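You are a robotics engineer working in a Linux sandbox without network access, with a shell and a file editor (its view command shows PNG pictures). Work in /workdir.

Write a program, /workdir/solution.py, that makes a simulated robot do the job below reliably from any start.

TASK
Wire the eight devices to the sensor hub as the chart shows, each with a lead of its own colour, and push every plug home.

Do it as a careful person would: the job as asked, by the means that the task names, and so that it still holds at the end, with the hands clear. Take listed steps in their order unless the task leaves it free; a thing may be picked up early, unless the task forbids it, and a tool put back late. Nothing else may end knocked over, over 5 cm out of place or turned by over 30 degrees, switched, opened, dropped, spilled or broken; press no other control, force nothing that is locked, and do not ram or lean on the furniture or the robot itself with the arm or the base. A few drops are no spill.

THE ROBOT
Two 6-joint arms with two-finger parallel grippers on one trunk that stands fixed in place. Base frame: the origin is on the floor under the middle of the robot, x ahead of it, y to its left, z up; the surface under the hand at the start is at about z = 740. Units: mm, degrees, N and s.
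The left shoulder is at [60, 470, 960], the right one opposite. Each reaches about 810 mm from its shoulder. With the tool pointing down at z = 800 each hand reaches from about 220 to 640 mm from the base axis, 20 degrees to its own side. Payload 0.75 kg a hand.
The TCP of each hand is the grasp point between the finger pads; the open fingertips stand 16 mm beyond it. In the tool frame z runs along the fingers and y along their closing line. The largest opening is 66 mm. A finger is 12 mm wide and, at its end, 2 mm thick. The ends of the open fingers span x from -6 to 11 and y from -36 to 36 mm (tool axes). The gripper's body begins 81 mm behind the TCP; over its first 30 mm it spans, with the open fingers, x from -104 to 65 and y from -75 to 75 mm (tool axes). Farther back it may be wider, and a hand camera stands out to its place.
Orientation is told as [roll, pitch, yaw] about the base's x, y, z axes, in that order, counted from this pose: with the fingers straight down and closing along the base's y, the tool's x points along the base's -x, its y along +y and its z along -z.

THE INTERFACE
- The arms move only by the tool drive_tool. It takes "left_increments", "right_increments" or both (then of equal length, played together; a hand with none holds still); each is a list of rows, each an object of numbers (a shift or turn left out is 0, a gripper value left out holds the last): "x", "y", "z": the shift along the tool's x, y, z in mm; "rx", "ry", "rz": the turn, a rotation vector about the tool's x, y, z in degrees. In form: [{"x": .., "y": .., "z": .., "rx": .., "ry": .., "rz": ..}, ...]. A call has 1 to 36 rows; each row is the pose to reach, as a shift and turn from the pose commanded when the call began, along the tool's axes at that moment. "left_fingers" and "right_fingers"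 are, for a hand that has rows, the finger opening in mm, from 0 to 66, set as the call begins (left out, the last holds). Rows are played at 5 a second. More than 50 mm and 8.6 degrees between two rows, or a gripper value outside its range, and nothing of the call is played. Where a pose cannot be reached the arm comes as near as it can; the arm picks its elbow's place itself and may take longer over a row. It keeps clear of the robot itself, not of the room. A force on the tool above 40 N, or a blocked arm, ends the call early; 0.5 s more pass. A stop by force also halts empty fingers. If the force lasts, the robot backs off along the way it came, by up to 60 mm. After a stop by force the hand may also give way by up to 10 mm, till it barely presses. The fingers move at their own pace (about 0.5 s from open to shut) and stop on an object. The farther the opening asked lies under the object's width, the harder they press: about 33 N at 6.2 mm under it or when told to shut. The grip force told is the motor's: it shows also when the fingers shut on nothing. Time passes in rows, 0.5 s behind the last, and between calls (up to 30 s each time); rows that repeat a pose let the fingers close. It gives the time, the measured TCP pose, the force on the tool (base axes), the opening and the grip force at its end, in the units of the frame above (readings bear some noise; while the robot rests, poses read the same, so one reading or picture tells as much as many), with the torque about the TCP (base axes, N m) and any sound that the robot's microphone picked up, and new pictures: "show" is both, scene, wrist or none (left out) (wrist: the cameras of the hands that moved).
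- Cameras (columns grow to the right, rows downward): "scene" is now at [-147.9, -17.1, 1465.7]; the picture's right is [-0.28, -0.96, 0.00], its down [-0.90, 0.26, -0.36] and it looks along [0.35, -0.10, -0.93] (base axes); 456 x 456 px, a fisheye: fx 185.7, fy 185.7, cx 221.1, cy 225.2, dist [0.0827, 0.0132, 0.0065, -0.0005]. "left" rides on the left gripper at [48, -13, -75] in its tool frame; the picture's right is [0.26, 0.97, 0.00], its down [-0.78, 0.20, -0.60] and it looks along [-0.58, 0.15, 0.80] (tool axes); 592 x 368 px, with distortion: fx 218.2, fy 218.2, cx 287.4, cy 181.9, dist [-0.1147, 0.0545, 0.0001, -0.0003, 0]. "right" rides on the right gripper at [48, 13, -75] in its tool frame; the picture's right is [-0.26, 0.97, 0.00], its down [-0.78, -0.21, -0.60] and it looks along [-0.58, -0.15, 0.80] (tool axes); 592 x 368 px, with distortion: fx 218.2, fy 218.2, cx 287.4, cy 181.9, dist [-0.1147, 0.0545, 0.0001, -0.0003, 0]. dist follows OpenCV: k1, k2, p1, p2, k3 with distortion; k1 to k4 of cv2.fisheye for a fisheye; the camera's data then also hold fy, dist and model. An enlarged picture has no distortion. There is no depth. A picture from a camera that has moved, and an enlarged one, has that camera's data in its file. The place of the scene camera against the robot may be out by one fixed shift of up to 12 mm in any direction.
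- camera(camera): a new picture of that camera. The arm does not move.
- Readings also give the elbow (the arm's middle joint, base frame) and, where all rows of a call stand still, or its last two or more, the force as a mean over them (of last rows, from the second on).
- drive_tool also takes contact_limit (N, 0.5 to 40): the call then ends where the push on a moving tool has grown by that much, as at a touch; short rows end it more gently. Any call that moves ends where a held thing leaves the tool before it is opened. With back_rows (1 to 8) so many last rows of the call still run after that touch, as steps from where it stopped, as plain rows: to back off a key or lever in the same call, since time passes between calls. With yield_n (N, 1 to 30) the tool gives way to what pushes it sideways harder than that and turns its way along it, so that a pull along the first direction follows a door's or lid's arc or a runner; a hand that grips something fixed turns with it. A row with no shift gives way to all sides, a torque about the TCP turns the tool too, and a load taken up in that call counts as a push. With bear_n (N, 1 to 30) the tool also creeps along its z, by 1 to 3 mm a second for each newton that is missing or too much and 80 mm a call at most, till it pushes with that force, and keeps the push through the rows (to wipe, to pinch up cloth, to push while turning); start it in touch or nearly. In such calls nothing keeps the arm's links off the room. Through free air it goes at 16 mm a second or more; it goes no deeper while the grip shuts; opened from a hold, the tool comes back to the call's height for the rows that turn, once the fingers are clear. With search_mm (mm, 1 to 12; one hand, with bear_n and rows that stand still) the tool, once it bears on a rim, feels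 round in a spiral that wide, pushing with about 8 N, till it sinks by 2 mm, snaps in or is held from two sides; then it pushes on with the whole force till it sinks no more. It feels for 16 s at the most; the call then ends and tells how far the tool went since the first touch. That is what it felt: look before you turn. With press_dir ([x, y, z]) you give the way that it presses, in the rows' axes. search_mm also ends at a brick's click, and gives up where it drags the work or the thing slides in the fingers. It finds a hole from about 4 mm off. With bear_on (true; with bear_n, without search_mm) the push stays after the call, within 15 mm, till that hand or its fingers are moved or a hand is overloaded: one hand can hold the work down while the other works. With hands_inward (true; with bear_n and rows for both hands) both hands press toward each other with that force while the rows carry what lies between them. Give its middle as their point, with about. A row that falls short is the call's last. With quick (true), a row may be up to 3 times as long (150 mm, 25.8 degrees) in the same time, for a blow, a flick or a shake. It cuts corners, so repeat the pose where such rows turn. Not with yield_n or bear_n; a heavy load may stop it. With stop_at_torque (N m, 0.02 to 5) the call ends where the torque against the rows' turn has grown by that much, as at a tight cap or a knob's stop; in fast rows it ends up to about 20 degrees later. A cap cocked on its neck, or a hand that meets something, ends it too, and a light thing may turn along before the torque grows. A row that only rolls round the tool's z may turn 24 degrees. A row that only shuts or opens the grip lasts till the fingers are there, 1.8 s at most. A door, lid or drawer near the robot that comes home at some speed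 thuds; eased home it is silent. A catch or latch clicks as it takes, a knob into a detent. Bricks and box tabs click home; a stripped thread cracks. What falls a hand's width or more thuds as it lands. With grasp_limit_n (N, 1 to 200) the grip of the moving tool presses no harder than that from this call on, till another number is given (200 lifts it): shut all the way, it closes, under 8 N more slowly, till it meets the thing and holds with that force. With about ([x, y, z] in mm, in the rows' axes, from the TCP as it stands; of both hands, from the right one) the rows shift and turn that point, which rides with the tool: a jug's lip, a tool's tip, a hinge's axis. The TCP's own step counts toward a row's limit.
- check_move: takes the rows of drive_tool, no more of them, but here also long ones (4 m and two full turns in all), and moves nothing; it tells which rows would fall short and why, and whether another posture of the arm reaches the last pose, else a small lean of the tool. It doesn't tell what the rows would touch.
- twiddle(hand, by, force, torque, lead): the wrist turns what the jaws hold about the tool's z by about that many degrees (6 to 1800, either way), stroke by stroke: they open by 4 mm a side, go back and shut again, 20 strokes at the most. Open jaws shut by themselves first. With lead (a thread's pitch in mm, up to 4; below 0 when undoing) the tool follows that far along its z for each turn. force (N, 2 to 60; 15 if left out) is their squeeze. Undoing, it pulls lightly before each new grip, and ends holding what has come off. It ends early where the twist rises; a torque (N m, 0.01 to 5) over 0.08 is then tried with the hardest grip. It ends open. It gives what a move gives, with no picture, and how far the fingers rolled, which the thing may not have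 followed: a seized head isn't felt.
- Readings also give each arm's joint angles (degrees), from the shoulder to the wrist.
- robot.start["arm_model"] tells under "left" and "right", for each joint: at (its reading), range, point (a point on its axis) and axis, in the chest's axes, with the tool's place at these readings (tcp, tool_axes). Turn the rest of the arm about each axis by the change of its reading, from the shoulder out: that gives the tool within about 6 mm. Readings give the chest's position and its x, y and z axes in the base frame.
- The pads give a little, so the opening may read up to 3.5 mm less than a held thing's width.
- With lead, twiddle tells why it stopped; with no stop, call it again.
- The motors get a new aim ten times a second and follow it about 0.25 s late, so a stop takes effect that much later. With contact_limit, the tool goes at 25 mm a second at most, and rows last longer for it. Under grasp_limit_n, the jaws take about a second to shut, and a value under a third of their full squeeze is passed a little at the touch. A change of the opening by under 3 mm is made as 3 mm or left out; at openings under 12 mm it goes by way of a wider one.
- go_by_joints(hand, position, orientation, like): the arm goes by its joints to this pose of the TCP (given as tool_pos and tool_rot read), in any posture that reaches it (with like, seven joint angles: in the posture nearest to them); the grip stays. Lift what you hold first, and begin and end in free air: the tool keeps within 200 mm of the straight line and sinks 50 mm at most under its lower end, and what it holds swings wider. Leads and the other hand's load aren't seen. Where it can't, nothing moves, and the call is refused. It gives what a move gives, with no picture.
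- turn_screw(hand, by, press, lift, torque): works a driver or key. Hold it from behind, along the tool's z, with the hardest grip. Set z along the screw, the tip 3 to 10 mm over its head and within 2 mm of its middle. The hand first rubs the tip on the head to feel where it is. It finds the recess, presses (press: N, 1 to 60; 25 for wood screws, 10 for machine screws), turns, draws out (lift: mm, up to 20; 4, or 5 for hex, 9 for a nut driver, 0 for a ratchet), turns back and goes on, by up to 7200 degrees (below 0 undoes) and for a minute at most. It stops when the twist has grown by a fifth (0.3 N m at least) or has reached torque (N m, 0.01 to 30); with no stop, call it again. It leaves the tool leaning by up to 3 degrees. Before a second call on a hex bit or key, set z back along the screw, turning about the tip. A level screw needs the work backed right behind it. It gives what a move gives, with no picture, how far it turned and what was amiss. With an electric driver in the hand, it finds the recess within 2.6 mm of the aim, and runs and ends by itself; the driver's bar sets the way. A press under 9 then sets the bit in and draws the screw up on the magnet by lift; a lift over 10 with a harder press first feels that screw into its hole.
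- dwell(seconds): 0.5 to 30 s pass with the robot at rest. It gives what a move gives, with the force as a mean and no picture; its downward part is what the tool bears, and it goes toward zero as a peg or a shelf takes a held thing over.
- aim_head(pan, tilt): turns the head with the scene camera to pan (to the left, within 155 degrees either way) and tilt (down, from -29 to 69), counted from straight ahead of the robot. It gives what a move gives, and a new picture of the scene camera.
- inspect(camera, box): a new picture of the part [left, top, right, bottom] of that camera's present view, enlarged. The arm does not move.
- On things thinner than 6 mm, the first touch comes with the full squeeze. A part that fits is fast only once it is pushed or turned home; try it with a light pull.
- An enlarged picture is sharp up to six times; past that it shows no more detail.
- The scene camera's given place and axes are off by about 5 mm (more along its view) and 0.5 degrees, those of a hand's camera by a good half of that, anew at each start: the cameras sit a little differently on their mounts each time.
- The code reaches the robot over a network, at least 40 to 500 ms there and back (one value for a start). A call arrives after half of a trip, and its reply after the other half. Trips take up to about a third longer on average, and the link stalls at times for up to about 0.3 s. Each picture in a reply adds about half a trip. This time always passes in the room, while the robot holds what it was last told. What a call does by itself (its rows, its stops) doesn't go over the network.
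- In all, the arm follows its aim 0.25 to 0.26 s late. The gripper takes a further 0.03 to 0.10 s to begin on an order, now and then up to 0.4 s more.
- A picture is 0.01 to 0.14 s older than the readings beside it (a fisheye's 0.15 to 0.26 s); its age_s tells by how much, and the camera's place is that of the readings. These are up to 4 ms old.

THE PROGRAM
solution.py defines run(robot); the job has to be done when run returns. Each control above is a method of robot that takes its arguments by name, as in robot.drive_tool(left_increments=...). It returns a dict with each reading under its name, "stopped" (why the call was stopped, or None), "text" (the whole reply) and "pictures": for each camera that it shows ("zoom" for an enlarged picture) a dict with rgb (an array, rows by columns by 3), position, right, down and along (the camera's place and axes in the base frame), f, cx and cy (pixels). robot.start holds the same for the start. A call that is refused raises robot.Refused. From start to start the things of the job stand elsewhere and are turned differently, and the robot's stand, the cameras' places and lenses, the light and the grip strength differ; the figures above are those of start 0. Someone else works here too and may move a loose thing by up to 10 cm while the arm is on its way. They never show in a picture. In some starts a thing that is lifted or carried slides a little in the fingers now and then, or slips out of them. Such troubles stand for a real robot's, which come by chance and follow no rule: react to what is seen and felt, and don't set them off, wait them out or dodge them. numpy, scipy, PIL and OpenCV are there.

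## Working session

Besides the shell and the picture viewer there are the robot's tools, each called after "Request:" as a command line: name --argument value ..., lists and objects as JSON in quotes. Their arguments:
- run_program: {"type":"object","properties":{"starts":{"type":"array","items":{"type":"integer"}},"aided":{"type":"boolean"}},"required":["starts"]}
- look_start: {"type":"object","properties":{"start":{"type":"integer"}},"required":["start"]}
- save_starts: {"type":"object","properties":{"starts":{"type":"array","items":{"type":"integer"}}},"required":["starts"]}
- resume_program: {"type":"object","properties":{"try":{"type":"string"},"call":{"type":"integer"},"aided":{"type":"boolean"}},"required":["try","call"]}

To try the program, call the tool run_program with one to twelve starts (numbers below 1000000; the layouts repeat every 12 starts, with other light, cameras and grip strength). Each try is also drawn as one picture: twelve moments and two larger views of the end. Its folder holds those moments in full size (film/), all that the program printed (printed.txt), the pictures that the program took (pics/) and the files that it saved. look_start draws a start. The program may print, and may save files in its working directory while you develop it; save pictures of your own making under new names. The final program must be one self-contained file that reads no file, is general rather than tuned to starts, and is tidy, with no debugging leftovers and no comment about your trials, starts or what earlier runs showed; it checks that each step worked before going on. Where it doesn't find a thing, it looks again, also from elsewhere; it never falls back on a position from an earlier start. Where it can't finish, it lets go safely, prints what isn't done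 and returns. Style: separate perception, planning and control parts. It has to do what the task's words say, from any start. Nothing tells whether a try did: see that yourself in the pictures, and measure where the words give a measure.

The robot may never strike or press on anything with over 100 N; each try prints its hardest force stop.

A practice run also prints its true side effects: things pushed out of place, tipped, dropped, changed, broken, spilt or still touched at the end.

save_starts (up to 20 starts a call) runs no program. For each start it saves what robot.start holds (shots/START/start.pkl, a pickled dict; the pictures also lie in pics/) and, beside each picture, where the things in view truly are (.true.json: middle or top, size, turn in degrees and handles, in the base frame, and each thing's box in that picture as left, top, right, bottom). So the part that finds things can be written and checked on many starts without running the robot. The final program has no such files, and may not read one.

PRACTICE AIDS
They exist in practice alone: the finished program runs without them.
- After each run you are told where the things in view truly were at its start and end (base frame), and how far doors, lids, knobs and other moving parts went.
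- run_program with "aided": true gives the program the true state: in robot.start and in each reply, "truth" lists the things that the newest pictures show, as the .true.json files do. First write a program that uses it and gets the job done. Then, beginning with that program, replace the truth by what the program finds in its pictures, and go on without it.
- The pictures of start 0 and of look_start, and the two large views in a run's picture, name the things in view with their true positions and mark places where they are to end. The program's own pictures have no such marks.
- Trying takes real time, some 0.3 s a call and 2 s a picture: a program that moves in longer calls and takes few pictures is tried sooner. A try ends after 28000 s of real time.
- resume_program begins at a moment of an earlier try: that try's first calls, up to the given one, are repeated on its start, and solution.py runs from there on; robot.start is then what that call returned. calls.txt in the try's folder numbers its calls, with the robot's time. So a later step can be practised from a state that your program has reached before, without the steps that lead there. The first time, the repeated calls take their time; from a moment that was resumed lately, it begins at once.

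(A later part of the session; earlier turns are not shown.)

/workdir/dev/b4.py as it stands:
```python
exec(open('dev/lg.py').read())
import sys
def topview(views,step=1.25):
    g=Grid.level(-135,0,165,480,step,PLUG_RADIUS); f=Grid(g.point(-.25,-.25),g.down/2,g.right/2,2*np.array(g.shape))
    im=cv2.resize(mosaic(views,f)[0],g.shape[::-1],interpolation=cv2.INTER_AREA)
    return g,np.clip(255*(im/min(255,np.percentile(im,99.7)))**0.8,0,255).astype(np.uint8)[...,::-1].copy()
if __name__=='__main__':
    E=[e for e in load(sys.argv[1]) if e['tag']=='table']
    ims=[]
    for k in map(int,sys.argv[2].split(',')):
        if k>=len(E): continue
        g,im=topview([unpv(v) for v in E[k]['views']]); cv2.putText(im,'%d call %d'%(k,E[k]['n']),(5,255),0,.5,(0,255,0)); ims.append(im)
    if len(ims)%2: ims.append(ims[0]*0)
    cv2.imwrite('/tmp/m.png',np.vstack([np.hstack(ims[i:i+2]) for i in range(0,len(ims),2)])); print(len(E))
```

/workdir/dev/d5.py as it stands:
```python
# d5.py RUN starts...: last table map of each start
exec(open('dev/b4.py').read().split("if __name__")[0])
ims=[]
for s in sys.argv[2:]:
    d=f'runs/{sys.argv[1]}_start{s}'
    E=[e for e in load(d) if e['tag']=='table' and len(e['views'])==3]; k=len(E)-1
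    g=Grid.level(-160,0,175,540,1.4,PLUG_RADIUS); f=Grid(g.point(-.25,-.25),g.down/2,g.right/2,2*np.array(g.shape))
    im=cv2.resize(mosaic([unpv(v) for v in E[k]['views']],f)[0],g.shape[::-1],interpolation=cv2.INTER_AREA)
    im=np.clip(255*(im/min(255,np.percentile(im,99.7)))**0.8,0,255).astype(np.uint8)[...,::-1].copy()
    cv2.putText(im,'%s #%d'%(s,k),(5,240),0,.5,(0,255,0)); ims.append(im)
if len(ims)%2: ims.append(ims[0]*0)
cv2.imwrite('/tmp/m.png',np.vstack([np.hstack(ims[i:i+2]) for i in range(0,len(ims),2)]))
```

Request:
run_program --starts '[11,23,35,47,59,71,10,22,14,2,4,16]' --aided true

```text
start 11: the program ran to its end; ended at 892 s after 580 calls; force stops 0; side effects: none; picture: runs/034_start11/film.png
truly, at the start (base frame, mm): yellow lead middle [367.0, 347.0, 758.0]; yellow plug middle [457.0, 423.0, 747.0], turned 133.0 degrees; yellow plug middle [488.0, 381.0, 747.0], turned 103.0 degrees; grey lead middle [349.0, 299.0, 755.0]; grey plug middle [469.0, 254.0, 747.0], turned 68.0 degrees; grey plug middle [445.0, 222.0, 747.0], turned 51.0 degrees; yellow lead middle [349.0, 157.0, 743.0]; yellow plug middle [476.0, 133.0, 747.0], turned -111.0 degrees; yellow plug middle [460.0, 90.0, 747.0], turned -111.0 degrees; grey lead middle [304.0, 26.0, 743.0]; grey plug middle [422.0, -19.0, 747.0], turned -100.0 degrees; grey lead middle [302.0, -138.0, 743.0]; grey plug middle [396.0, -71.0, 747.0], turned -74.0 degrees; grey plug middle [437.0, -110.0, 747.0], turned -74.0 degrees; yellow lead middle [327.0, -153.0, 748.0]; yellow plug middle [450.0, -151.0, 748.0], turned 97.0 degrees
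truly, at the end (base frame, mm): yellow lead middle [392.0, 422.0, 745.0]; yellow plug middle [519.0, 420.0, 747.0], turned 96.0 degrees; yellow plug middle [511.0, 446.0, 748.0], turned 89.0 degrees; grey lead middle [332.0, 300.0, 743.0]; grey plug middle [457.0, 330.0, 747.0], turned -83.0 degrees; grey plug middle [457.0, 294.0, 747.0], turned -82.0 degrees; yellow lead middle [337.0, 227.0, 743.0]; yellow plug middle [469.0, 244.0, 748.0], turned -91.0 degrees; yellow plug middle [460.0, 208.0, 747.0], turned -86.0 degrees; grey lead middle [304.0, 26.0, 743.0]; grey plug middle [430.0, 26.0, 747.0], turned -100.0 degrees; grey plug middle [422.0, -19.0, 747.0], turned -100.0 degrees; grey lead middle [305.0, -139.0, 743.0]; grey plug middle [404.0, -69.0, 747.0], turned -69.0 degrees; grey plug middle [436.0, -108.0, 747.0], turned -72.0 degrees; yellow lead middle [319.0, -294.0, 745.0]

start 23: the program ran to its end; ended at 977 s after 627 calls; force stops 0; side effects: none; picture: runs/034_start23/film.png
truly, at the start (base frame, mm): yellow lead middle [367.0, 347.0, 758.0]; yellow plug middle [457.0, 423.0, 747.0], turned 133.0 degrees; yellow plug middle [488.0, 381.0, 747.0], turned 103.0 degrees; grey lead middle [349.0, 299.0, 755.0]; grey plug middle [469.0, 254.0, 747.0], turned 68.0 degrees; grey plug middle [445.0, 222.0, 747.0], turned 51.0 degrees; yellow lead middle [349.0, 157.0, 743.0]; yellow plug middle [476.0, 133.0, 747.0], turned -111.0 degrees; yellow plug middle [460.0, 90.0, 747.0], turned -111.0 degrees; grey lead middle [304.0, 26.0, 743.0]; grey plug middle [430.0, 26.0, 747.0], turned -100.0 degrees; grey plug middle [422.0, -19.0, 747.0], turned -100.0 degrees; grey lead middle [302.0, -138.0, 743.0]; grey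 plug middle [396.0, -71.0, 747.0], turned -74.0 degrees; grey plug middle [437.0, -110.0, 747.0], turned -74.0 degrees; yellow lead middle [327.0, -153.0, 748.0]
truly, at the end (base frame, mm): yellow lead middle [379.0, 416.0, 745.0]; yellow plug middle [502.0, 383.0, 748.0], turned 84.0 degrees; yellow plug middle [503.0, 432.0, 747.0], turned 90.0 degrees; grey lead middle [332.0, 342.0, 743.0]; grey plug middle [460.0, 350.0, 747.0], turned -97.0 degrees; grey plug middle [451.0, 293.0, 747.0], turned -100.0 degrees; yellow lead middle [337.0, 225.0, 743.0]; yellow plug middle [468.0, 243.0, 747.0], turned -90.0 degrees; yellow plug middle [459.0, 210.0, 747.0], turned -84.0 degrees; grey lead middle [304.0, 26.0, 743.0]; grey plug middle [430.0, 26.0, 747.0], turned -100.0 degrees; grey plug middle [422.0, -19.0, 747.0], turned -100.0 degrees; grey lead middle [305.0, -140.0, 743.0]; grey plug middle [404.0, -70.0, 747.0], turned -70.0 degrees; grey plug middle [433.0, -104.0, 747.0], turned -66.0 degrees; yellow lead middle [356.0, -130.0, 750.0]
Trying again: a plug is not where it was seen.

start 35: the program ran to its end; ended at 1053 s after 612 calls; force stops 0; side effects: none; picture: runs/034_start35/film.png
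truly, at the start (base frame, mm): yellow lead middle [367.0, 347.0, 758.0]; yellow plug middle [457.0, 423.0, 747.0], turned 133.0 degrees; yellow plug middle [488.0, 381.0, 747.0], turned 103.0 degrees; grey lead middle [349.0, 299.0, 755.0]; grey plug middle [469.0, 254.0, 747.0], turned 68.0 degrees; grey plug middle [445.0, 222.0, 747.0], turned 51.0 degrees; yellow lead middle [349.0, 157.0, 743.0]; yellow plug middle [476.0, 133.0, 747.0], turned -111.0 degrees; yellow plug middle [460.0, 90.0, 747.0], turned -111.0 degrees; grey lead middle [304.0, 26.0, 743.0]; grey plug middle [430.0, 26.0, 747.0], turned -100.0 degrees; grey plug middle [422.0, -19.0, 747.0], turned -100.0 degrees; grey lead middle [302.0, -138.0, 743.0]; grey plug middle [396.0, -71.0, 747.0], turned -74.0 degrees; grey plug middle [437.0, -110.0, 747.0], turned -74.0 degrees; yellow lead middle [327.0, -153.0, 748.0]
truly, at the end (base frame, mm): yellow lead middle [365.0, 443.0, 745.0]; yellow plug middle [468.0, 368.0, 748.0], turned 65.0 degrees; yellow plug middle [489.0, 420.0, 748.0], turned 69.0 degrees; grey lead middle [313.0, 333.0, 745.0]; grey plug middle [429.0, 280.0, 747.0], turned 76.0 degrees; grey plug middle [445.0, 335.0, 748.0], turned 81.0 degrees; yellow lead middle [339.0, 231.0, 743.0]; yellow plug middle [468.0, 242.0, 748.0], turned -92.0 degrees; yellow plug middle [464.0, 208.0, 747.0], turned -89.0 degrees; grey lead middle [304.0, 26.0, 743.0]; grey plug middle [430.0, 26.0, 747.0], turned -100.0 degrees; grey plug middle [422.0, -19.0, 747.0], turned -100.0 degrees; grey lead middle [306.0, -141.0, 743.0]; grey plug middle [405.0, -69.0, 747.0], turned -69.0 degrees; grey plug middle [436.0, -109.0, 747.0], turned -70.0 degrees; yellow lead middle [312.0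, -279.0, 745.0]
Trying again: a plug is not where it was seen.

start 47: the program ran to its end; ended at 1019 s after 629 calls; force stops 0; side effects: none; picture: runs/034_start47/film.png
truly, at the start (base frame, mm): yellow lead middle [367.0, 347.0, 758.0]; yellow plug middle [457.0, 423.0, 747.0], turned 133.0 degrees; yellow plug middle [488.0, 381.0, 747.0], turned 103.0 degrees; grey lead middle [349.0, 299.0, 755.0]; grey plug middle [469.0, 254.0, 747.0], turned 68.0 degrees; grey plug middle [445.0, 222.0, 747.0], turned 51.0 degrees; yellow lead middle [349.0, 157.0, 743.0]; yellow plug middle [476.0, 133.0, 747.0], turned -111.0 degrees; yellow plug middle [460.0, 90.0, 747.0], turned -111.0 degrees; grey lead middle [304.0, 26.0, 743.0]; grey plug middle [430.0, 26.0, 747.0], turned -100.0 degrees; grey plug middle [422.0, -19.0, 747.0], turned -100.0 degrees; grey lead middle [302.0, -138.0, 743.0]; grey plug middle [396.0, -71.0, 747.0], turned -74.0 degrees; grey plug middle [437.0, -110.0, 747.0], turned -74.0 degrees; yellow lead middle [327.0, -153.0, 748.0]
truly, at the end (base frame, mm): yellow lead middle [338.0, 393.0, 745.0]; yellow plug middle [465.0, 382.0, 748.0], turned 92.0 degrees; yellow plug middle [458.0, 411.0, 747.0], turned 94.0 degrees; grey lead middle [317.0, 315.0, 743.0]; grey plug middle [442.0, 337.0, 747.0], turned -91.0 degrees; grey plug middle [443.0, 284.0, 747.0], turned -93.0 degrees; yellow lead middle [335.0, 215.0, 743.0]; yellow plug middle [464.0, 242.0, 748.0], turned -87.0 degrees; yellow plug middle [459.0, 209.0, 747.0], turned -81.0 degrees; grey lead middle [304.0, 26.0, 743.0]; grey plug middle [430.0, 26.0, 747.0], turned -100.0 degrees; grey plug middle [422.0, -19.0, 747.0], turned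 -100.0 degrees; grey lead middle [305.0, -138.0, 743.0]; grey plug middle [404.0, -69.0, 747.0], turned -69.0 degrees; grey plug middle [429.0, -92.0, 747.0], turned -62.0 degrees; yellow lead middle [373.0, -258.0, 745.0]

start 59: the program ran to its end; ended at 930 s after 618 calls; force stops 0; side effects: none; picture: runs/034_start59/film.png
truly, at the start (base frame, mm): yellow lead middle [367.0, 347.0, 758.0]; yellow plug middle [457.0, 423.0, 747.0], turned 133.0 degrees; yellow plug middle [488.0, 381.0, 747.0], turned 103.0 degrees; grey lead middle [349.0, 299.0, 755.0]; grey plug middle [469.0, 254.0, 747.0], turned 68.0 degrees; grey plug middle [445.0, 222.0, 747.0], turned 51.0 degrees; yellow lead middle [349.0, 157.0, 743.0]; yellow plug middle [476.0, 133.0, 747.0], turned -111.0 degrees; yellow plug middle [460.0, 90.0, 747.0], turned -111.0 degrees; grey lead middle [304.0, 26.0, 743.0]; grey plug middle [430.0, 26.0, 747.0], turned -100.0 degrees; grey plug middle [422.0, -19.0, 747.0], turned -100.0 degrees; grey lead middle [302.0, -138.0, 743.0]; grey plug middle [396.0, -71.0, 747.0], turned -74.0 degrees; grey plug middle [437.0, -110.0, 747.0], turned -74.0 degrees; yellow lead middle [327.0, -153.0, 748.0]
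truly, at the end (base frame, mm): yellow lead middle [362.0, 418.0, 746.0]; yellow plug middle [483.0, 377.0, 748.0], turned 83.0 degrees; yellow plug middle [488.0, 451.0, 748.0], turned 93.0 degrees; grey lead middle [327.0, 373.0, 743.0]; grey plug middle [454.0, 352.0, 747.0], turned -109.0 degrees; grey plug middle [441.0, 321.0, 747.0], turned -104.0 degrees; yellow lead middle [337.0, 226.0, 743.0]; yellow plug middle [467.0, 243.0, 747.0], turned -92.0 degrees; yellow plug middle [461.0, 215.0, 747.0], turned -84.0 degrees; grey lead middle [304.0, 26.0, 743.0]; grey plug middle [430.0, 26.0, 747.0], turned -100.0 degrees; grey plug middle [422.0, -19.0, 747.0], turned -100.0 degrees; grey lead middle [307.0, -140.0, 743.0]; grey plug middle [406.0, -69.0, 747.0], turned -69.0 degrees; grey plug middle [436.0, -105.0, 747.0], turned -67.0 degrees; yellow lead middle [320.0, -295.0, 745.0]
Trying again: the fingers missed a plug.
Trying again: the fingers missed a plug.
Trying again: a plug is not where it was seen.

start 71: the program ran to its end; ended at 958 s after 567 calls; force stops 0; side effects: none; picture: runs/034_start71/film.png
truly, at the start (base frame, mm): yellow lead middle [367.0, 347.0, 758.0]; yellow plug middle [457.0, 423.0, 747.0], turned 133.0 degrees; yellow plug middle [487.0, 381.0, 747.0], turned 103.0 degrees; grey lead middle [349.0, 299.0, 755.0]; grey plug middle [469.0, 254.0, 747.0], turned 68.0 degrees; grey plug middle [445.0, 222.0, 747.0], turned 51.0 degrees; yellow lead middle [349.0, 157.0, 743.0]; yellow plug middle [476.0, 133.0, 747.0], turned -111.0 degrees; yellow plug middle [460.0, 90.0, 747.0], turned -111.0 degrees; grey lead middle [304.0, 26.0, 743.0]; grey plug middle [422.0, -19.0, 747.0],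 turned -100.0 degrees; grey lead middle [302.0, -138.0, 743.0]; grey plug middle [396.0, -71.0, 747.0], turned -74.0 degrees; grey plug middle [437.0, -110.0, 747.0], turned -74.0 degrees; yellow lead middle [327.0, -153.0, 748.0]; yellow plug middle [450.0, -151.0, 748.0], turned 97.0 degrees
truly, at the end (base frame, mm): yellow lead middle [312.0, 424.0, 745.0]; yellow plug middle [435.0, 447.0, 748.0], turned 108.0 degrees; yellow plug middle [428.0, 463.0, 747.0], turned 103.0 degrees; grey lead middle [311.0, 326.0, 743.0]; grey plug middle [421.0, 416.0, 747.0], turned -61.0 degrees; grey plug middle [441.0, 293.0, 747.0], turned -87.0 degrees; yellow lead middle [334.0, 220.0, 743.0]; yellow plug middle [465.0, 243.0, 747.0], turned -85.0 degrees; yellow plug middle [457.0, 210.0, 747.0], turned -82.0 degrees; grey lead middle [304.0, 26.0, 743.0]; grey plug middle [430.0, 26.0, 747.0], turned -100.0 degrees; grey plug middle [422.0, -19.0, 747.0], turned -100.0 degrees; grey lead middle [306.0, -137.0, 743.0]; grey plug middle [405.0, -69.0, 747.0], turned -68.0 degrees; grey plug middle [428.0, -88.0, 747.0], turned -62.0 degrees; yellow lead middle [367.0, -285.0, 745.0]
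Trying again: the fingers landed on something.
Trying again: a plug is not where it was seen.

start 10: the program ran to its end; ended at 504 s after 338 calls; force stops 0; side effects: none; picture: runs/034_start10/film.png
truly, at the start (base frame, mm): yellow lead middle [349.0, 358.0, 745.0]; yellow plug middle [463.0, 386.0, 748.0], turned 112.0 degrees; yellow plug middle [474.0, 348.0, 747.0], turned 83.0 degrees; grey lead middle [362.0, 276.0, 743.0]; grey plug middle [488.0, 248.0, 747.0], turned -110.0 degrees; grey plug middle [471.0, 213.0, 747.0], turned -110.0 degrees; yellow lead middle [288.0, 130.0, 743.0]; yellow plug middle [417.0, 139.0, 747.0], turned -96.0 degrees; yellow plug middle [413.0, 94.0, 747.0], turned -96.0 degrees; grey lead middle [303.0, 61.0, 743.0]; grey plug middle [428.0, 45.0, 747.0], turned -108.0 degrees; grey plug middle [414.0, 1.0, 747.0], turned -108.0 degrees; grey lead middle [271.0, -98.0, 743.0]; grey plug middle [393.0, -58.0, 747.0], turned -82.0 degrees; grey plug middle [399.0, -104.0, 747.0], turned -82.0 degrees; yellow lead middle [369.0, -162.0, 743.0]
truly, at the end (base frame, mm): yellow lead middle [318.0, 405.0, 745.0]; yellow plug middle [440.0, 373.0, 748.0], turned 88.0 degrees; yellow plug middle [444.0, 422.0, 748.0], turned 85.0 degrees; grey lead middle [341.0, 316.0, 743.0]; grey plug middle [470.0, 337.0, 747.0], turned -86.0 degrees; grey plug middle [465.0, 295.0, 747.0], turned -89.0 degrees; yellow lead middle [289.0, 236.0, 743.0]; yellow plug middle [413.0, 256.0, 747.0], turned -91.0 degrees; yellow plug middle [419.0, 232.0, 747.0], turned -84.0 degrees; grey lead middle [303.0, 60.0, 743.0]; grey plug middle [428.0, 45.0, 747.0], turned -108.0 degrees; grey plug middle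 [414.0, 1.0, 747.0], turned -108.0 degrees; grey lead middle [271.0, -98.0, 743.0]; grey plug middle [393.0, -58.0, 747.0], turned -82.0 degrees; grey plug middle [399.0, -104.0, 747.0], turned -82.0 degrees; yellow lead middle [338.0, -281.0, 743.0]

start 22: the program ran to its end; ended at 545 s after 306 calls; force stops 0; side effects: none; picture: runs/034_start22/film.png
truly, at the start (base frame, mm): yellow lead middle [349.0, 358.0, 745.0]; yellow plug middle [463.0, 386.0, 748.0], turned 112.0 degrees; yellow plug middle [474.0, 348.0, 747.0], turned 83.0 degrees; grey lead middle [362.0, 276.0, 743.0]; grey plug middle [488.0, 249.0, 747.0], turned -110.0 degrees; grey plug middle [471.0, 213.0, 747.0], turned -110.0 degrees; yellow lead middle [288.0, 130.0, 743.0]; yellow plug middle [417.0, 139.0, 747.0], turned -96.0 degrees; yellow plug middle [413.0, 94.0, 747.0], turned -96.0 degrees; grey lead middle [303.0, 61.0, 743.0]; grey plug middle [428.0, 45.0, 747.0], turned -108.0 degrees; grey plug middle [414.0, 2.0, 747.0], turned -108.0 degrees; grey lead middle [271.0, -98.0, 743.0]; grey plug middle [393.0, -58.0, 747.0], turned -82.0 degrees; grey plug middle [399.0, -104.0, 747.0], turned -82.0 degrees; yellow lead middle [369.0, -162.0, 743.0]
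truly, at the end (base frame, mm): yellow lead middle [365.0, 398.0, 745.0]; yellow plug middle [484.0, 453.0, 747.0], turned 122.0 degrees; yellow plug middle [466.0, 443.0, 760.0], turned 97.0 degrees; grey lead middle [336.0, 300.0, 743.0]; grey plug middle [461.0, 334.0, 747.0], turned -81.0 degrees; grey plug middle [461.0, 293.0, 747.0], turned -82.0 degrees; yellow lead middle [302.0, 220.0, 743.0]; yellow plug middle [433.0, 242.0, 747.0], turned -85.0 degrees; yellow plug middle [426.0, 208.0, 747.0], turned -84.0 degrees; grey lead middle [303.0, 61.0, 743.0]; grey plug middle [428.0, 45.0, 747.0], turned -108.0 degrees; grey plug middle [414.0, 2.0, 747.0], turned -108.0 degrees; grey lead middle [271.0, -98.0, 743.0]; grey plug middle [393.0, -58.0, 747.0], turned -82.0 degrees; grey plug middle [399.0, -104.0, 747.0], turned -82.0 degrees; yellow lead middle [340.0, -291.0, 743.0]

start 14: the program ran to its end; ended at 982 s after 614 calls; force stops 0; side effects: none; picture: runs/034_start14/film.png
truly, at the start (base frame, mm): yellow lead middle [354.0, 316.0, 743.0]; yellow plug middle [472.0, 359.0, 747.0], turned -81.0 degrees; yellow plug middle [479.0, 313.0, 747.0], turned -80.0 degrees; grey lead middle [291.0, 185.0, 746.0]; grey plug middle [393.0, 267.0, 747.0], turned -60.0 degrees; grey plug middle [414.0, 218.0, 748.0], turned -62.0 degrees; yellow lead middle [303.0, 210.0, 745.0]; yellow plug middle [421.0, 159.0, 747.0], turned -119.0 degrees; yellow plug middle [393.0, 116.0, 747.0], turned -127.0 degrees; grey lead middle [379.0, 12.0, 743.0]; grey plug middle [471.0, 98.0, 747.0], turned -58.0 degrees; grey lead middle [315.0, -135.0, 743.0]; grey plug middle [428.0, -74.0, 747.0], turned -74.0 degrees; grey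 plug middle [437.0, -109.0, 747.0], turned -67.0 degrees; yellow lead middle [298.0, -206.0, 744.0]; yellow plug middle [428.0, -198.0, 747.0], turned -91.0 degrees
truly, at the end (base frame, mm): yellow lead middle [332.0, 393.0, 743.0]; yellow plug middle [456.0, 423.0, 747.0], turned -83.0 degrees; yellow plug middle [455.0, 382.0, 747.0], turned -83.0 degrees; grey lead middle [335.0, 308.0, 743.0]; grey plug middle [463.0, 330.0, 747.0], turned -90.0 degrees; grey plug middle [458.0, 297.0, 747.0], turned -84.0 degrees; yellow lead middle [309.0, 230.0, 743.0]; yellow plug middle [438.0, 252.0, 747.0], turned -90.0 degrees; yellow plug middle [435.0, 197.0, 747.0], turned -97.0 degrees; grey lead middle [307.0, 7.0, 743.0]; grey plug middle [423.0, 51.0, 747.0], turned -73.0 degrees; grey plug middle [426.0, 34.0, 748.0], turned -69.0 degrees; grey lead middle [315.0, -135.0, 743.0]; grey plug middle [428.0, -73.0, 747.0], turned -73.0 degrees; grey plug middle [437.0, -109.0, 747.0], turned -67.0 degrees; yellow lead middle [306.0, -280.0, 743.0]

start 2: the program ran to its end; ended at 1144 s after 609 calls; force stops 0; side effects: none; picture: runs/034_start2/film.png
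truly, at the start (base frame, mm): yellow lead middle [354.0, 316.0, 743.0]; yellow plug middle [472.0, 359.0, 747.0], turned -81.0 degrees; yellow plug middle [479.0, 313.0, 747.0], turned -80.0 degrees; grey lead middle [291.0, 185.0, 746.0]; grey plug middle [393.0, 267.0, 747.0], turned -60.0 degrees; grey plug middle [414.0, 218.0, 748.0], turned -62.0 degrees; yellow lead middle [303.0, 210.0, 745.0]; yellow plug middle [421.0, 159.0, 747.0], turned -119.0 degrees; yellow plug middle [393.0, 116.0, 747.0], turned -127.0 degrees; grey lead middle [379.0, 12.0, 743.0]; grey plug middle [471.0, 98.0, 747.0], turned -58.0 degrees; grey plug middle [495.0, 59.0, 747.0], turned -58.0 degrees; grey lead middle [315.0, -135.0, 743.0]; grey plug middle [428.0, -74.0, 747.0], turned -74.0 degrees; grey plug middle [437.0, -109.0, 747.0], turned -67.0 degrees; yellow lead middle [298.0, -206.0, 744.0]
truly, at the end (base frame, mm): yellow lead middle [332.0, 404.0, 743.0]; yellow plug middle [457.0, 415.0, 748.0], turned -92.0 degrees; yellow plug middle [455.0, 379.0, 747.0], turned -91.0 degrees; grey lead middle [357.0, 223.0, 743.0]; grey plug middle [471.0, 341.0, 747.0], turned -58.0 degrees; grey plug middle [450.0, 86.0, 747.0], turned -134.0 degrees; yellow lead middle [314.0, 231.0, 746.0]; yellow plug middle [437.0, 235.0, 747.0], turned -103.0 degrees; yellow plug middle [444.0, 209.0, 747.0], turned -89.0 degrees; grey lead middle [370.0, -22.0, 743.0]; grey plug middle [478.0, 42.0, 747.0], turned -67.0 degrees; grey plug middle [481.0, 22.0, 747.0], turned -53.0 degrees; grey lead middle [315.0, -135.0, 743.0]; grey plug middle [428.0, -73.0, 747.0], turned -73.0 degrees; grey plug middle [437.0, -109.0, 747.0], turned -67.0 degrees; yellow lead middle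 [306.0, -282.0, 743.0]
Trying again: a plug is not where it was seen.

start 4: the program ran to its end; ended at 688 s after 405 calls; force stops 0; side effects: none; picture: runs/034_start4/film.png
truly, at the start (base frame, mm): yellow lead middle [322.0, 289.0, 743.0]; yellow plug middle [431.0, 350.0, 747.0], turned -71.0 degrees; yellow plug middle [446.0, 306.0, 747.0], turned -71.0 degrees; grey lead middle [325.0, 264.0, 748.0]; grey plug middle [444.0, 272.0, 748.0], turned 101.0 degrees; grey plug middle [449.0, 233.0, 747.0], turned 73.0 degrees; yellow lead middle [296.0, 163.0, 743.0]; yellow plug middle [422.0, 145.0, 747.0], turned -108.0 degrees; yellow plug middle [413.0, 106.0, 747.0], turned -108.0 degrees; grey lead middle [279.0, 60.0, 743.0]; grey plug middle [404.0, 43.0, 747.0], turned -109.0 degrees; grey plug middle [389.0, -1.0, 747.0], turned -109.0 degrees; grey lead middle [351.0, -42.0, 743.0]; grey plug middle [476.0, -9.0, 747.0], turned -93.0 degrees; grey plug middle [474.0, -55.0, 747.0], turned -93.0 degrees; yellow lead middle [330.0, -122.0, 743.0]
truly, at the end (base frame, mm): yellow lead middle [327.0, 406.0, 743.0]; yellow plug middle [453.0, 423.0, 747.0], turned -90.0 degrees; yellow plug middle [449.0, 386.0, 747.0], turned -88.0 degrees; grey lead middle [326.0, 304.0, 745.0]; grey plug middle [446.0, 312.0, 747.0], turned 104.0 degrees; grey plug middle [454.0, 331.0, 747.0], turned 96.0 degrees; yellow lead middle [319.0, 222.0, 743.0]; yellow plug middle [450.0, 243.0, 747.0], turned -90.0 degrees; yellow plug middle [442.0, 206.0, 747.0], turned -85.0 degrees; grey lead middle [284.0, 88.0, 743.0]; grey plug middle [389.0, 34.0, 747.0], turned -127.0 degrees; grey plug middle [389.0, 15.0, 747.0], turned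 -121.0 degrees; grey lead middle [351.0, -42.0, 743.0]; grey plug middle [476.0, -9.0, 747.0], turned -93.0 degrees; grey plug middle [474.0, -55.0, 747.0], turned -93.0 degrees; yellow lead middle [324.0, -283.0, 743.0]

start 16: the program ran to its end; ended at 888 s after 554 calls; force stops 0; side effects: none; picture: runs/034_start16/film.png
truly, at the start (base frame, mm): yellow lead middle [322.0, 289.0, 743.0]; yellow plug middle [431.0, 350.0, 747.0], turned -71.0 degrees; yellow plug middle [446.0, 306.0, 747.0], turned -71.0 degrees; grey lead middle [325.0, 264.0, 748.0]; grey plug middle [444.0, 272.0, 748.0], turned 101.0 degrees; grey plug middle [449.0, 234.0, 747.0], turned 73.0 degrees; yellow lead middle [296.0, 163.0, 743.0]; yellow plug middle [422.0, 145.0, 747.0], turned -108.0 degrees; yellow plug middle [413.0, 106.0, 747.0], turned -108.0 degrees; grey lead middle [279.0, 60.0, 743.0]; grey plug middle [404.0, 43.0, 747.0], turned -109.0 degrees; grey plug middle [389.0, -1.0, 747.0], turned -109.0 degrees; grey lead middle [351.0, -42.0, 743.0]; grey plug middle [476.0, -9.0, 747.0], turned -93.0 degrees; grey plug middle [474.0, -55.0, 747.0], turned -93.0 degrees; yellow lead middle [330.0, -122.0, 743.0]
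truly, at the end (base frame, mm): yellow lead middle [328.0, 402.0, 743.0]; yellow plug middle [446.0, 447.0, 747.0], turned -83.0 degrees; yellow plug middle [455.0, 374.0, 747.0], turned -88.0 degrees; grey lead middle [387.0, 311.0, 745.0]; grey plug middle [511.0, 269.0, 748.0], turned 80.0 degrees; grey plug middle [514.0, 321.0, 747.0], turned 86.0 degrees; yellow lead middle [312.0, 220.0, 743.0]; yellow plug middle [440.0, 241.0, 747.0], turned -88.0 degrees; yellow plug middle [438.0, 198.0, 747.0], turned -88.0 degrees; grey lead middle [275.0, 94.0, 743.0]; grey plug middle [379.0, 46.0, 747.0], turned -135.0 degrees; grey plug middle [376.0, 7.0, 747.0], turned -121.0 degrees; grey lead middle [325.0, -89.0, 743.0]; grey plug middle [452.0, -57.0, 747.0], turned -90.0 degrees; grey plug middle [445.0, -81.0, 747.0], turned -84.0 degrees; yellow lead middle [321.0, -288.0, 743.0]
Trying again: the fingers missed a plug.
```

```bash
cd /workdir; python dev/d5.py 034 11 23 35 47 59 71 10 22 14 2 4 16; for s in 11 23 35 47 59 71 10 22 14 2 4 16; do echo -n "$s: "; grep STEP runs/034_start$s/out.txt | awk '{printf "%s%s ", substr($4,1,1), $5}'; echo; done
```

```text
11: u1 d1 d1 u2 u1 u2 u2 d1 l1 u2 u2 d2 l2 l2 d3 l3 l3 d8 l8 d7 l7 l7 d6 u6 l6 l6 u6 d6 l6 d6 
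23: u1 l2 u1 u2 u1 u1 d1 d2 d3 d1 l3 l3 d2 d1 l2 u1 u2 d2 u2 u2 l2 l2 l1 d8 l8 l8 l8 d7 l7 l7 d8 u6 
35: u1 d1 d1 u2 u1 d1 u1 u1 u3 u3 u2 u2 l1 l1 l1 d2 l2 l2 d2 l2 d3 l3 l3 d8 l8 l8 d7 l7 l7 u6 l6 d6 
47: u1 l2 d1 u2 u1 d1 d1 l2 l2 d3 l3 d2 l2 l3 d2 l1 u2 d2 u1 l2 l1 d8 l8 l8 d7 l7 l7 d6 u6 l6 l6 u6 
59: u1 d2 d1 d1 d1 l2 l2 l2 u1 d2 d2 d3 l3 l3 l1 u2 u1 l2 l1 l1 l1 d8 l8 l8 d7 l7 l7 u6 d6 l6 l6 d6 
71: u1 d1 u2 l2 d3 l3 l3 d2 l2 u2 d1 d2 u1 d8 l8 l8 d7 l7 l7 d6 u6 u6 l6 l6 u6 d6 l6 l6 d6 l6 
10: u1 d1 d2 l2 l2 d3 l3 l3 d3 u8 d8 l7 l7 d6 l6 l6 
22: u1 d2 l2 l2 d3 l3 l3 u8 l7 l7 l7 d6 l6 l6 
14: d1 l1 l1 d2 l2 d2 l2 l3 u2 u2 d3 l3 d4 d3 u2 d2 u3 l2 l2 l3 d3 u8 d8 u7 l7 d6 l6 l6 d7 d8 l7 u8 
2: d1 l1 l1 d2 l2 d2 d2 l2 l2 d3 u4 u2 l2 u2 l2 u2 l2 u2 l3 l3 d3 d3 u8 d8 u7 l7 d8 d6 l6 l6 d7 l7 
4: d1 d1 l1 l1 u2 d3 l3 l3 d4 d2 d8 l8 d7 l7 l7 l7 d6 l6 l6 l6 
16: d1 d1 l1 d1 l1 u2 d2 l2 d2 d2 l2 l2 d3 l3 l3 d4 d4 d4 d8 l8 l8 d7 l7 l7 d8 d6 l6 l6 d5 
```

View /tmp/m.png

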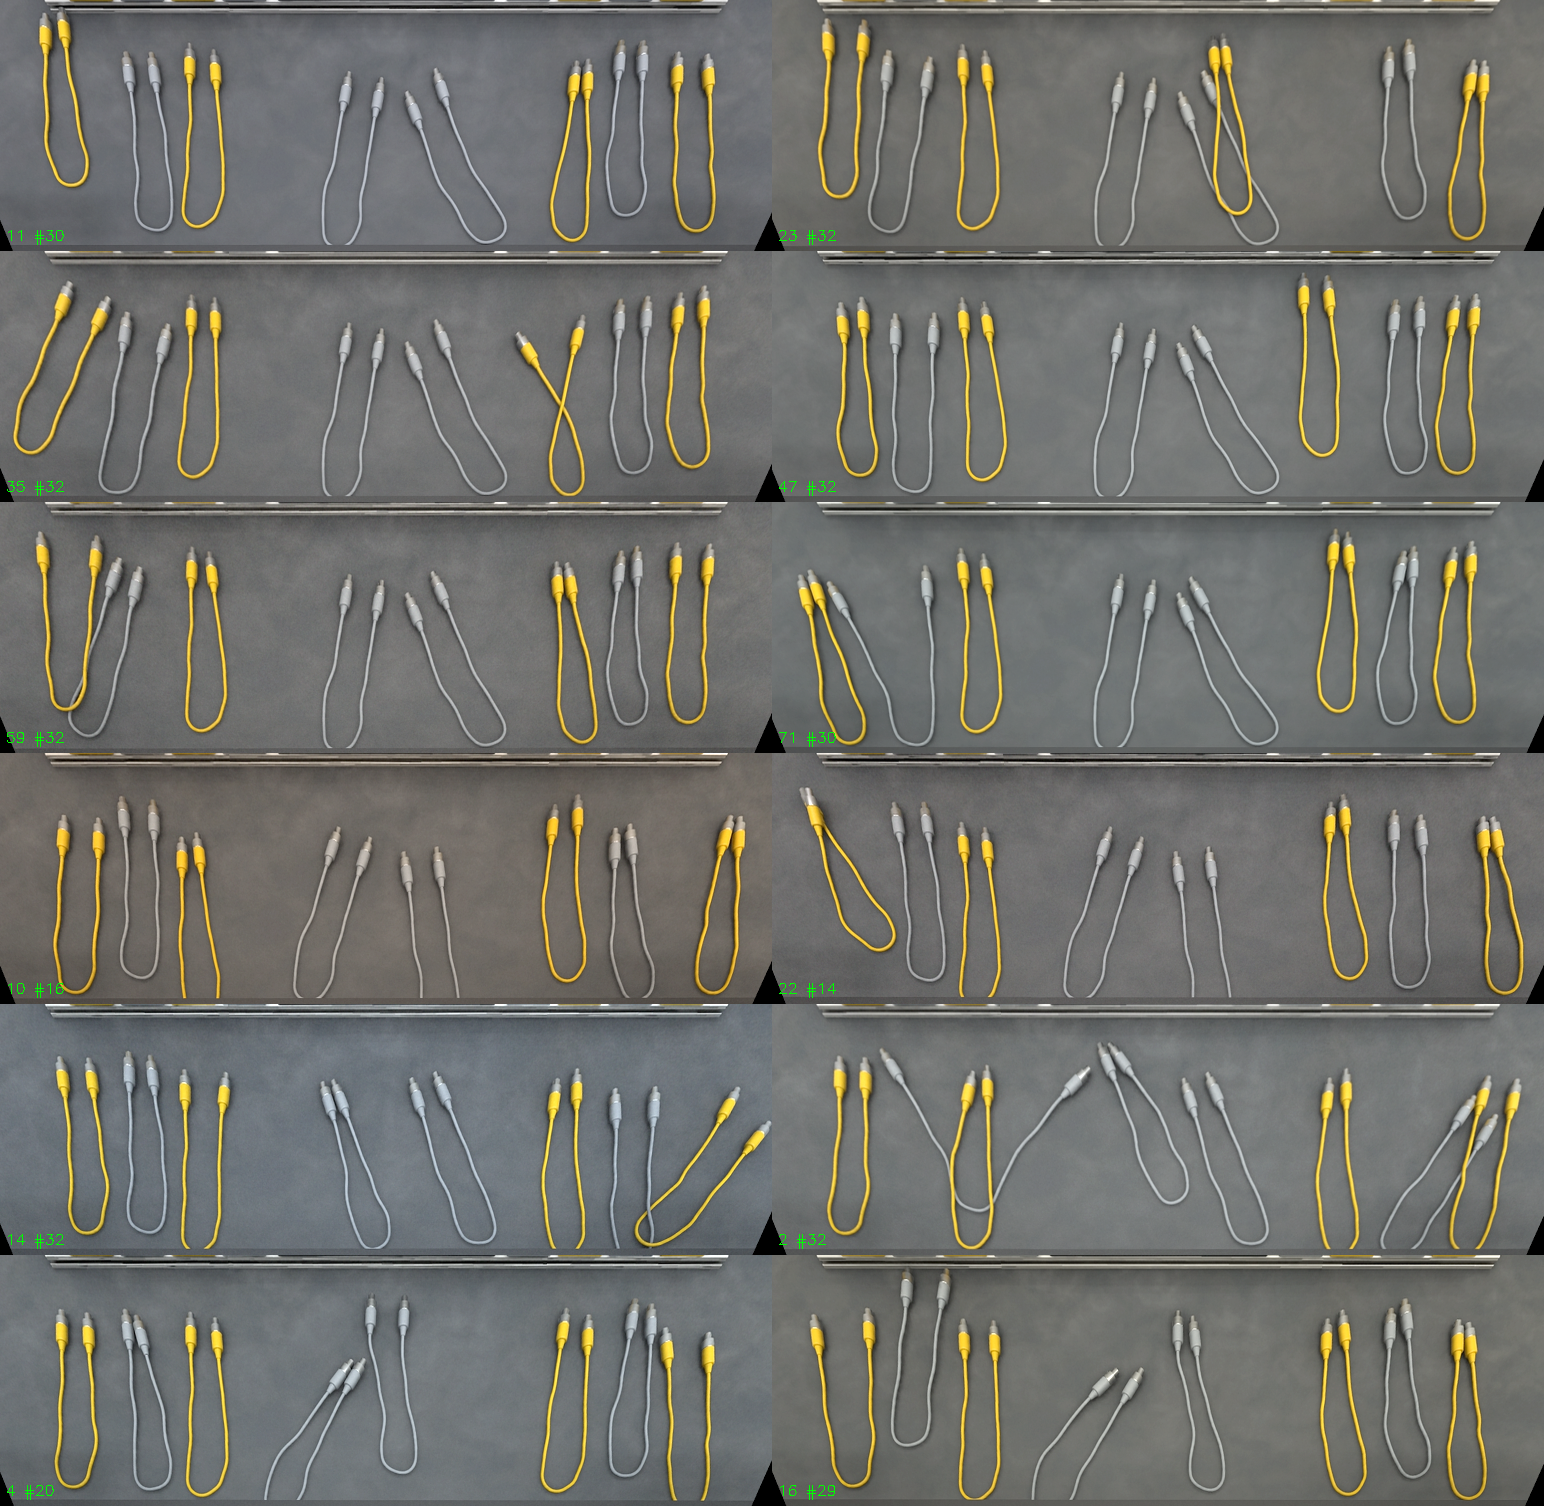

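```bash
cd /workdir; ls; wc -l src/*; cat dev/mk.sh; ls runs | tail -30
```

```text
__pycache__
dev
pics
runs
shots
solution.py
src
start0
    52 src/00_head.py
   183 src/10_geometry.py
   103 src/15_arm.py
   187 src/20_rack.py
   496 src/25_leads.py
   165 src/28_close.py
   438 src/30_plan.py
   468 src/40_control.py
   159 src/50_job.py
  2251 total
#!/bin/bash
# mk.sh [extra files]: builds solution.py (and /tmp/sol.py for offline tests)
cd /workdir; cat src/*.py > /tmp/sol.py; cat src/*.py "$@" > solution.py
028_start76
028_start77
029_start58
030_start70
031_start70
032_start70
033_start10
033_start11
033_start16
033_start2
033_start22
033_start23
033_start35
033_start4
033_start47
033_start59
033_start70
033_start71
034_start10
034_start11
034_start14
034_start16
034_start2
034_start22
034_start23
034_start35
034_start4
034_start47
034_start59
034_start71
```

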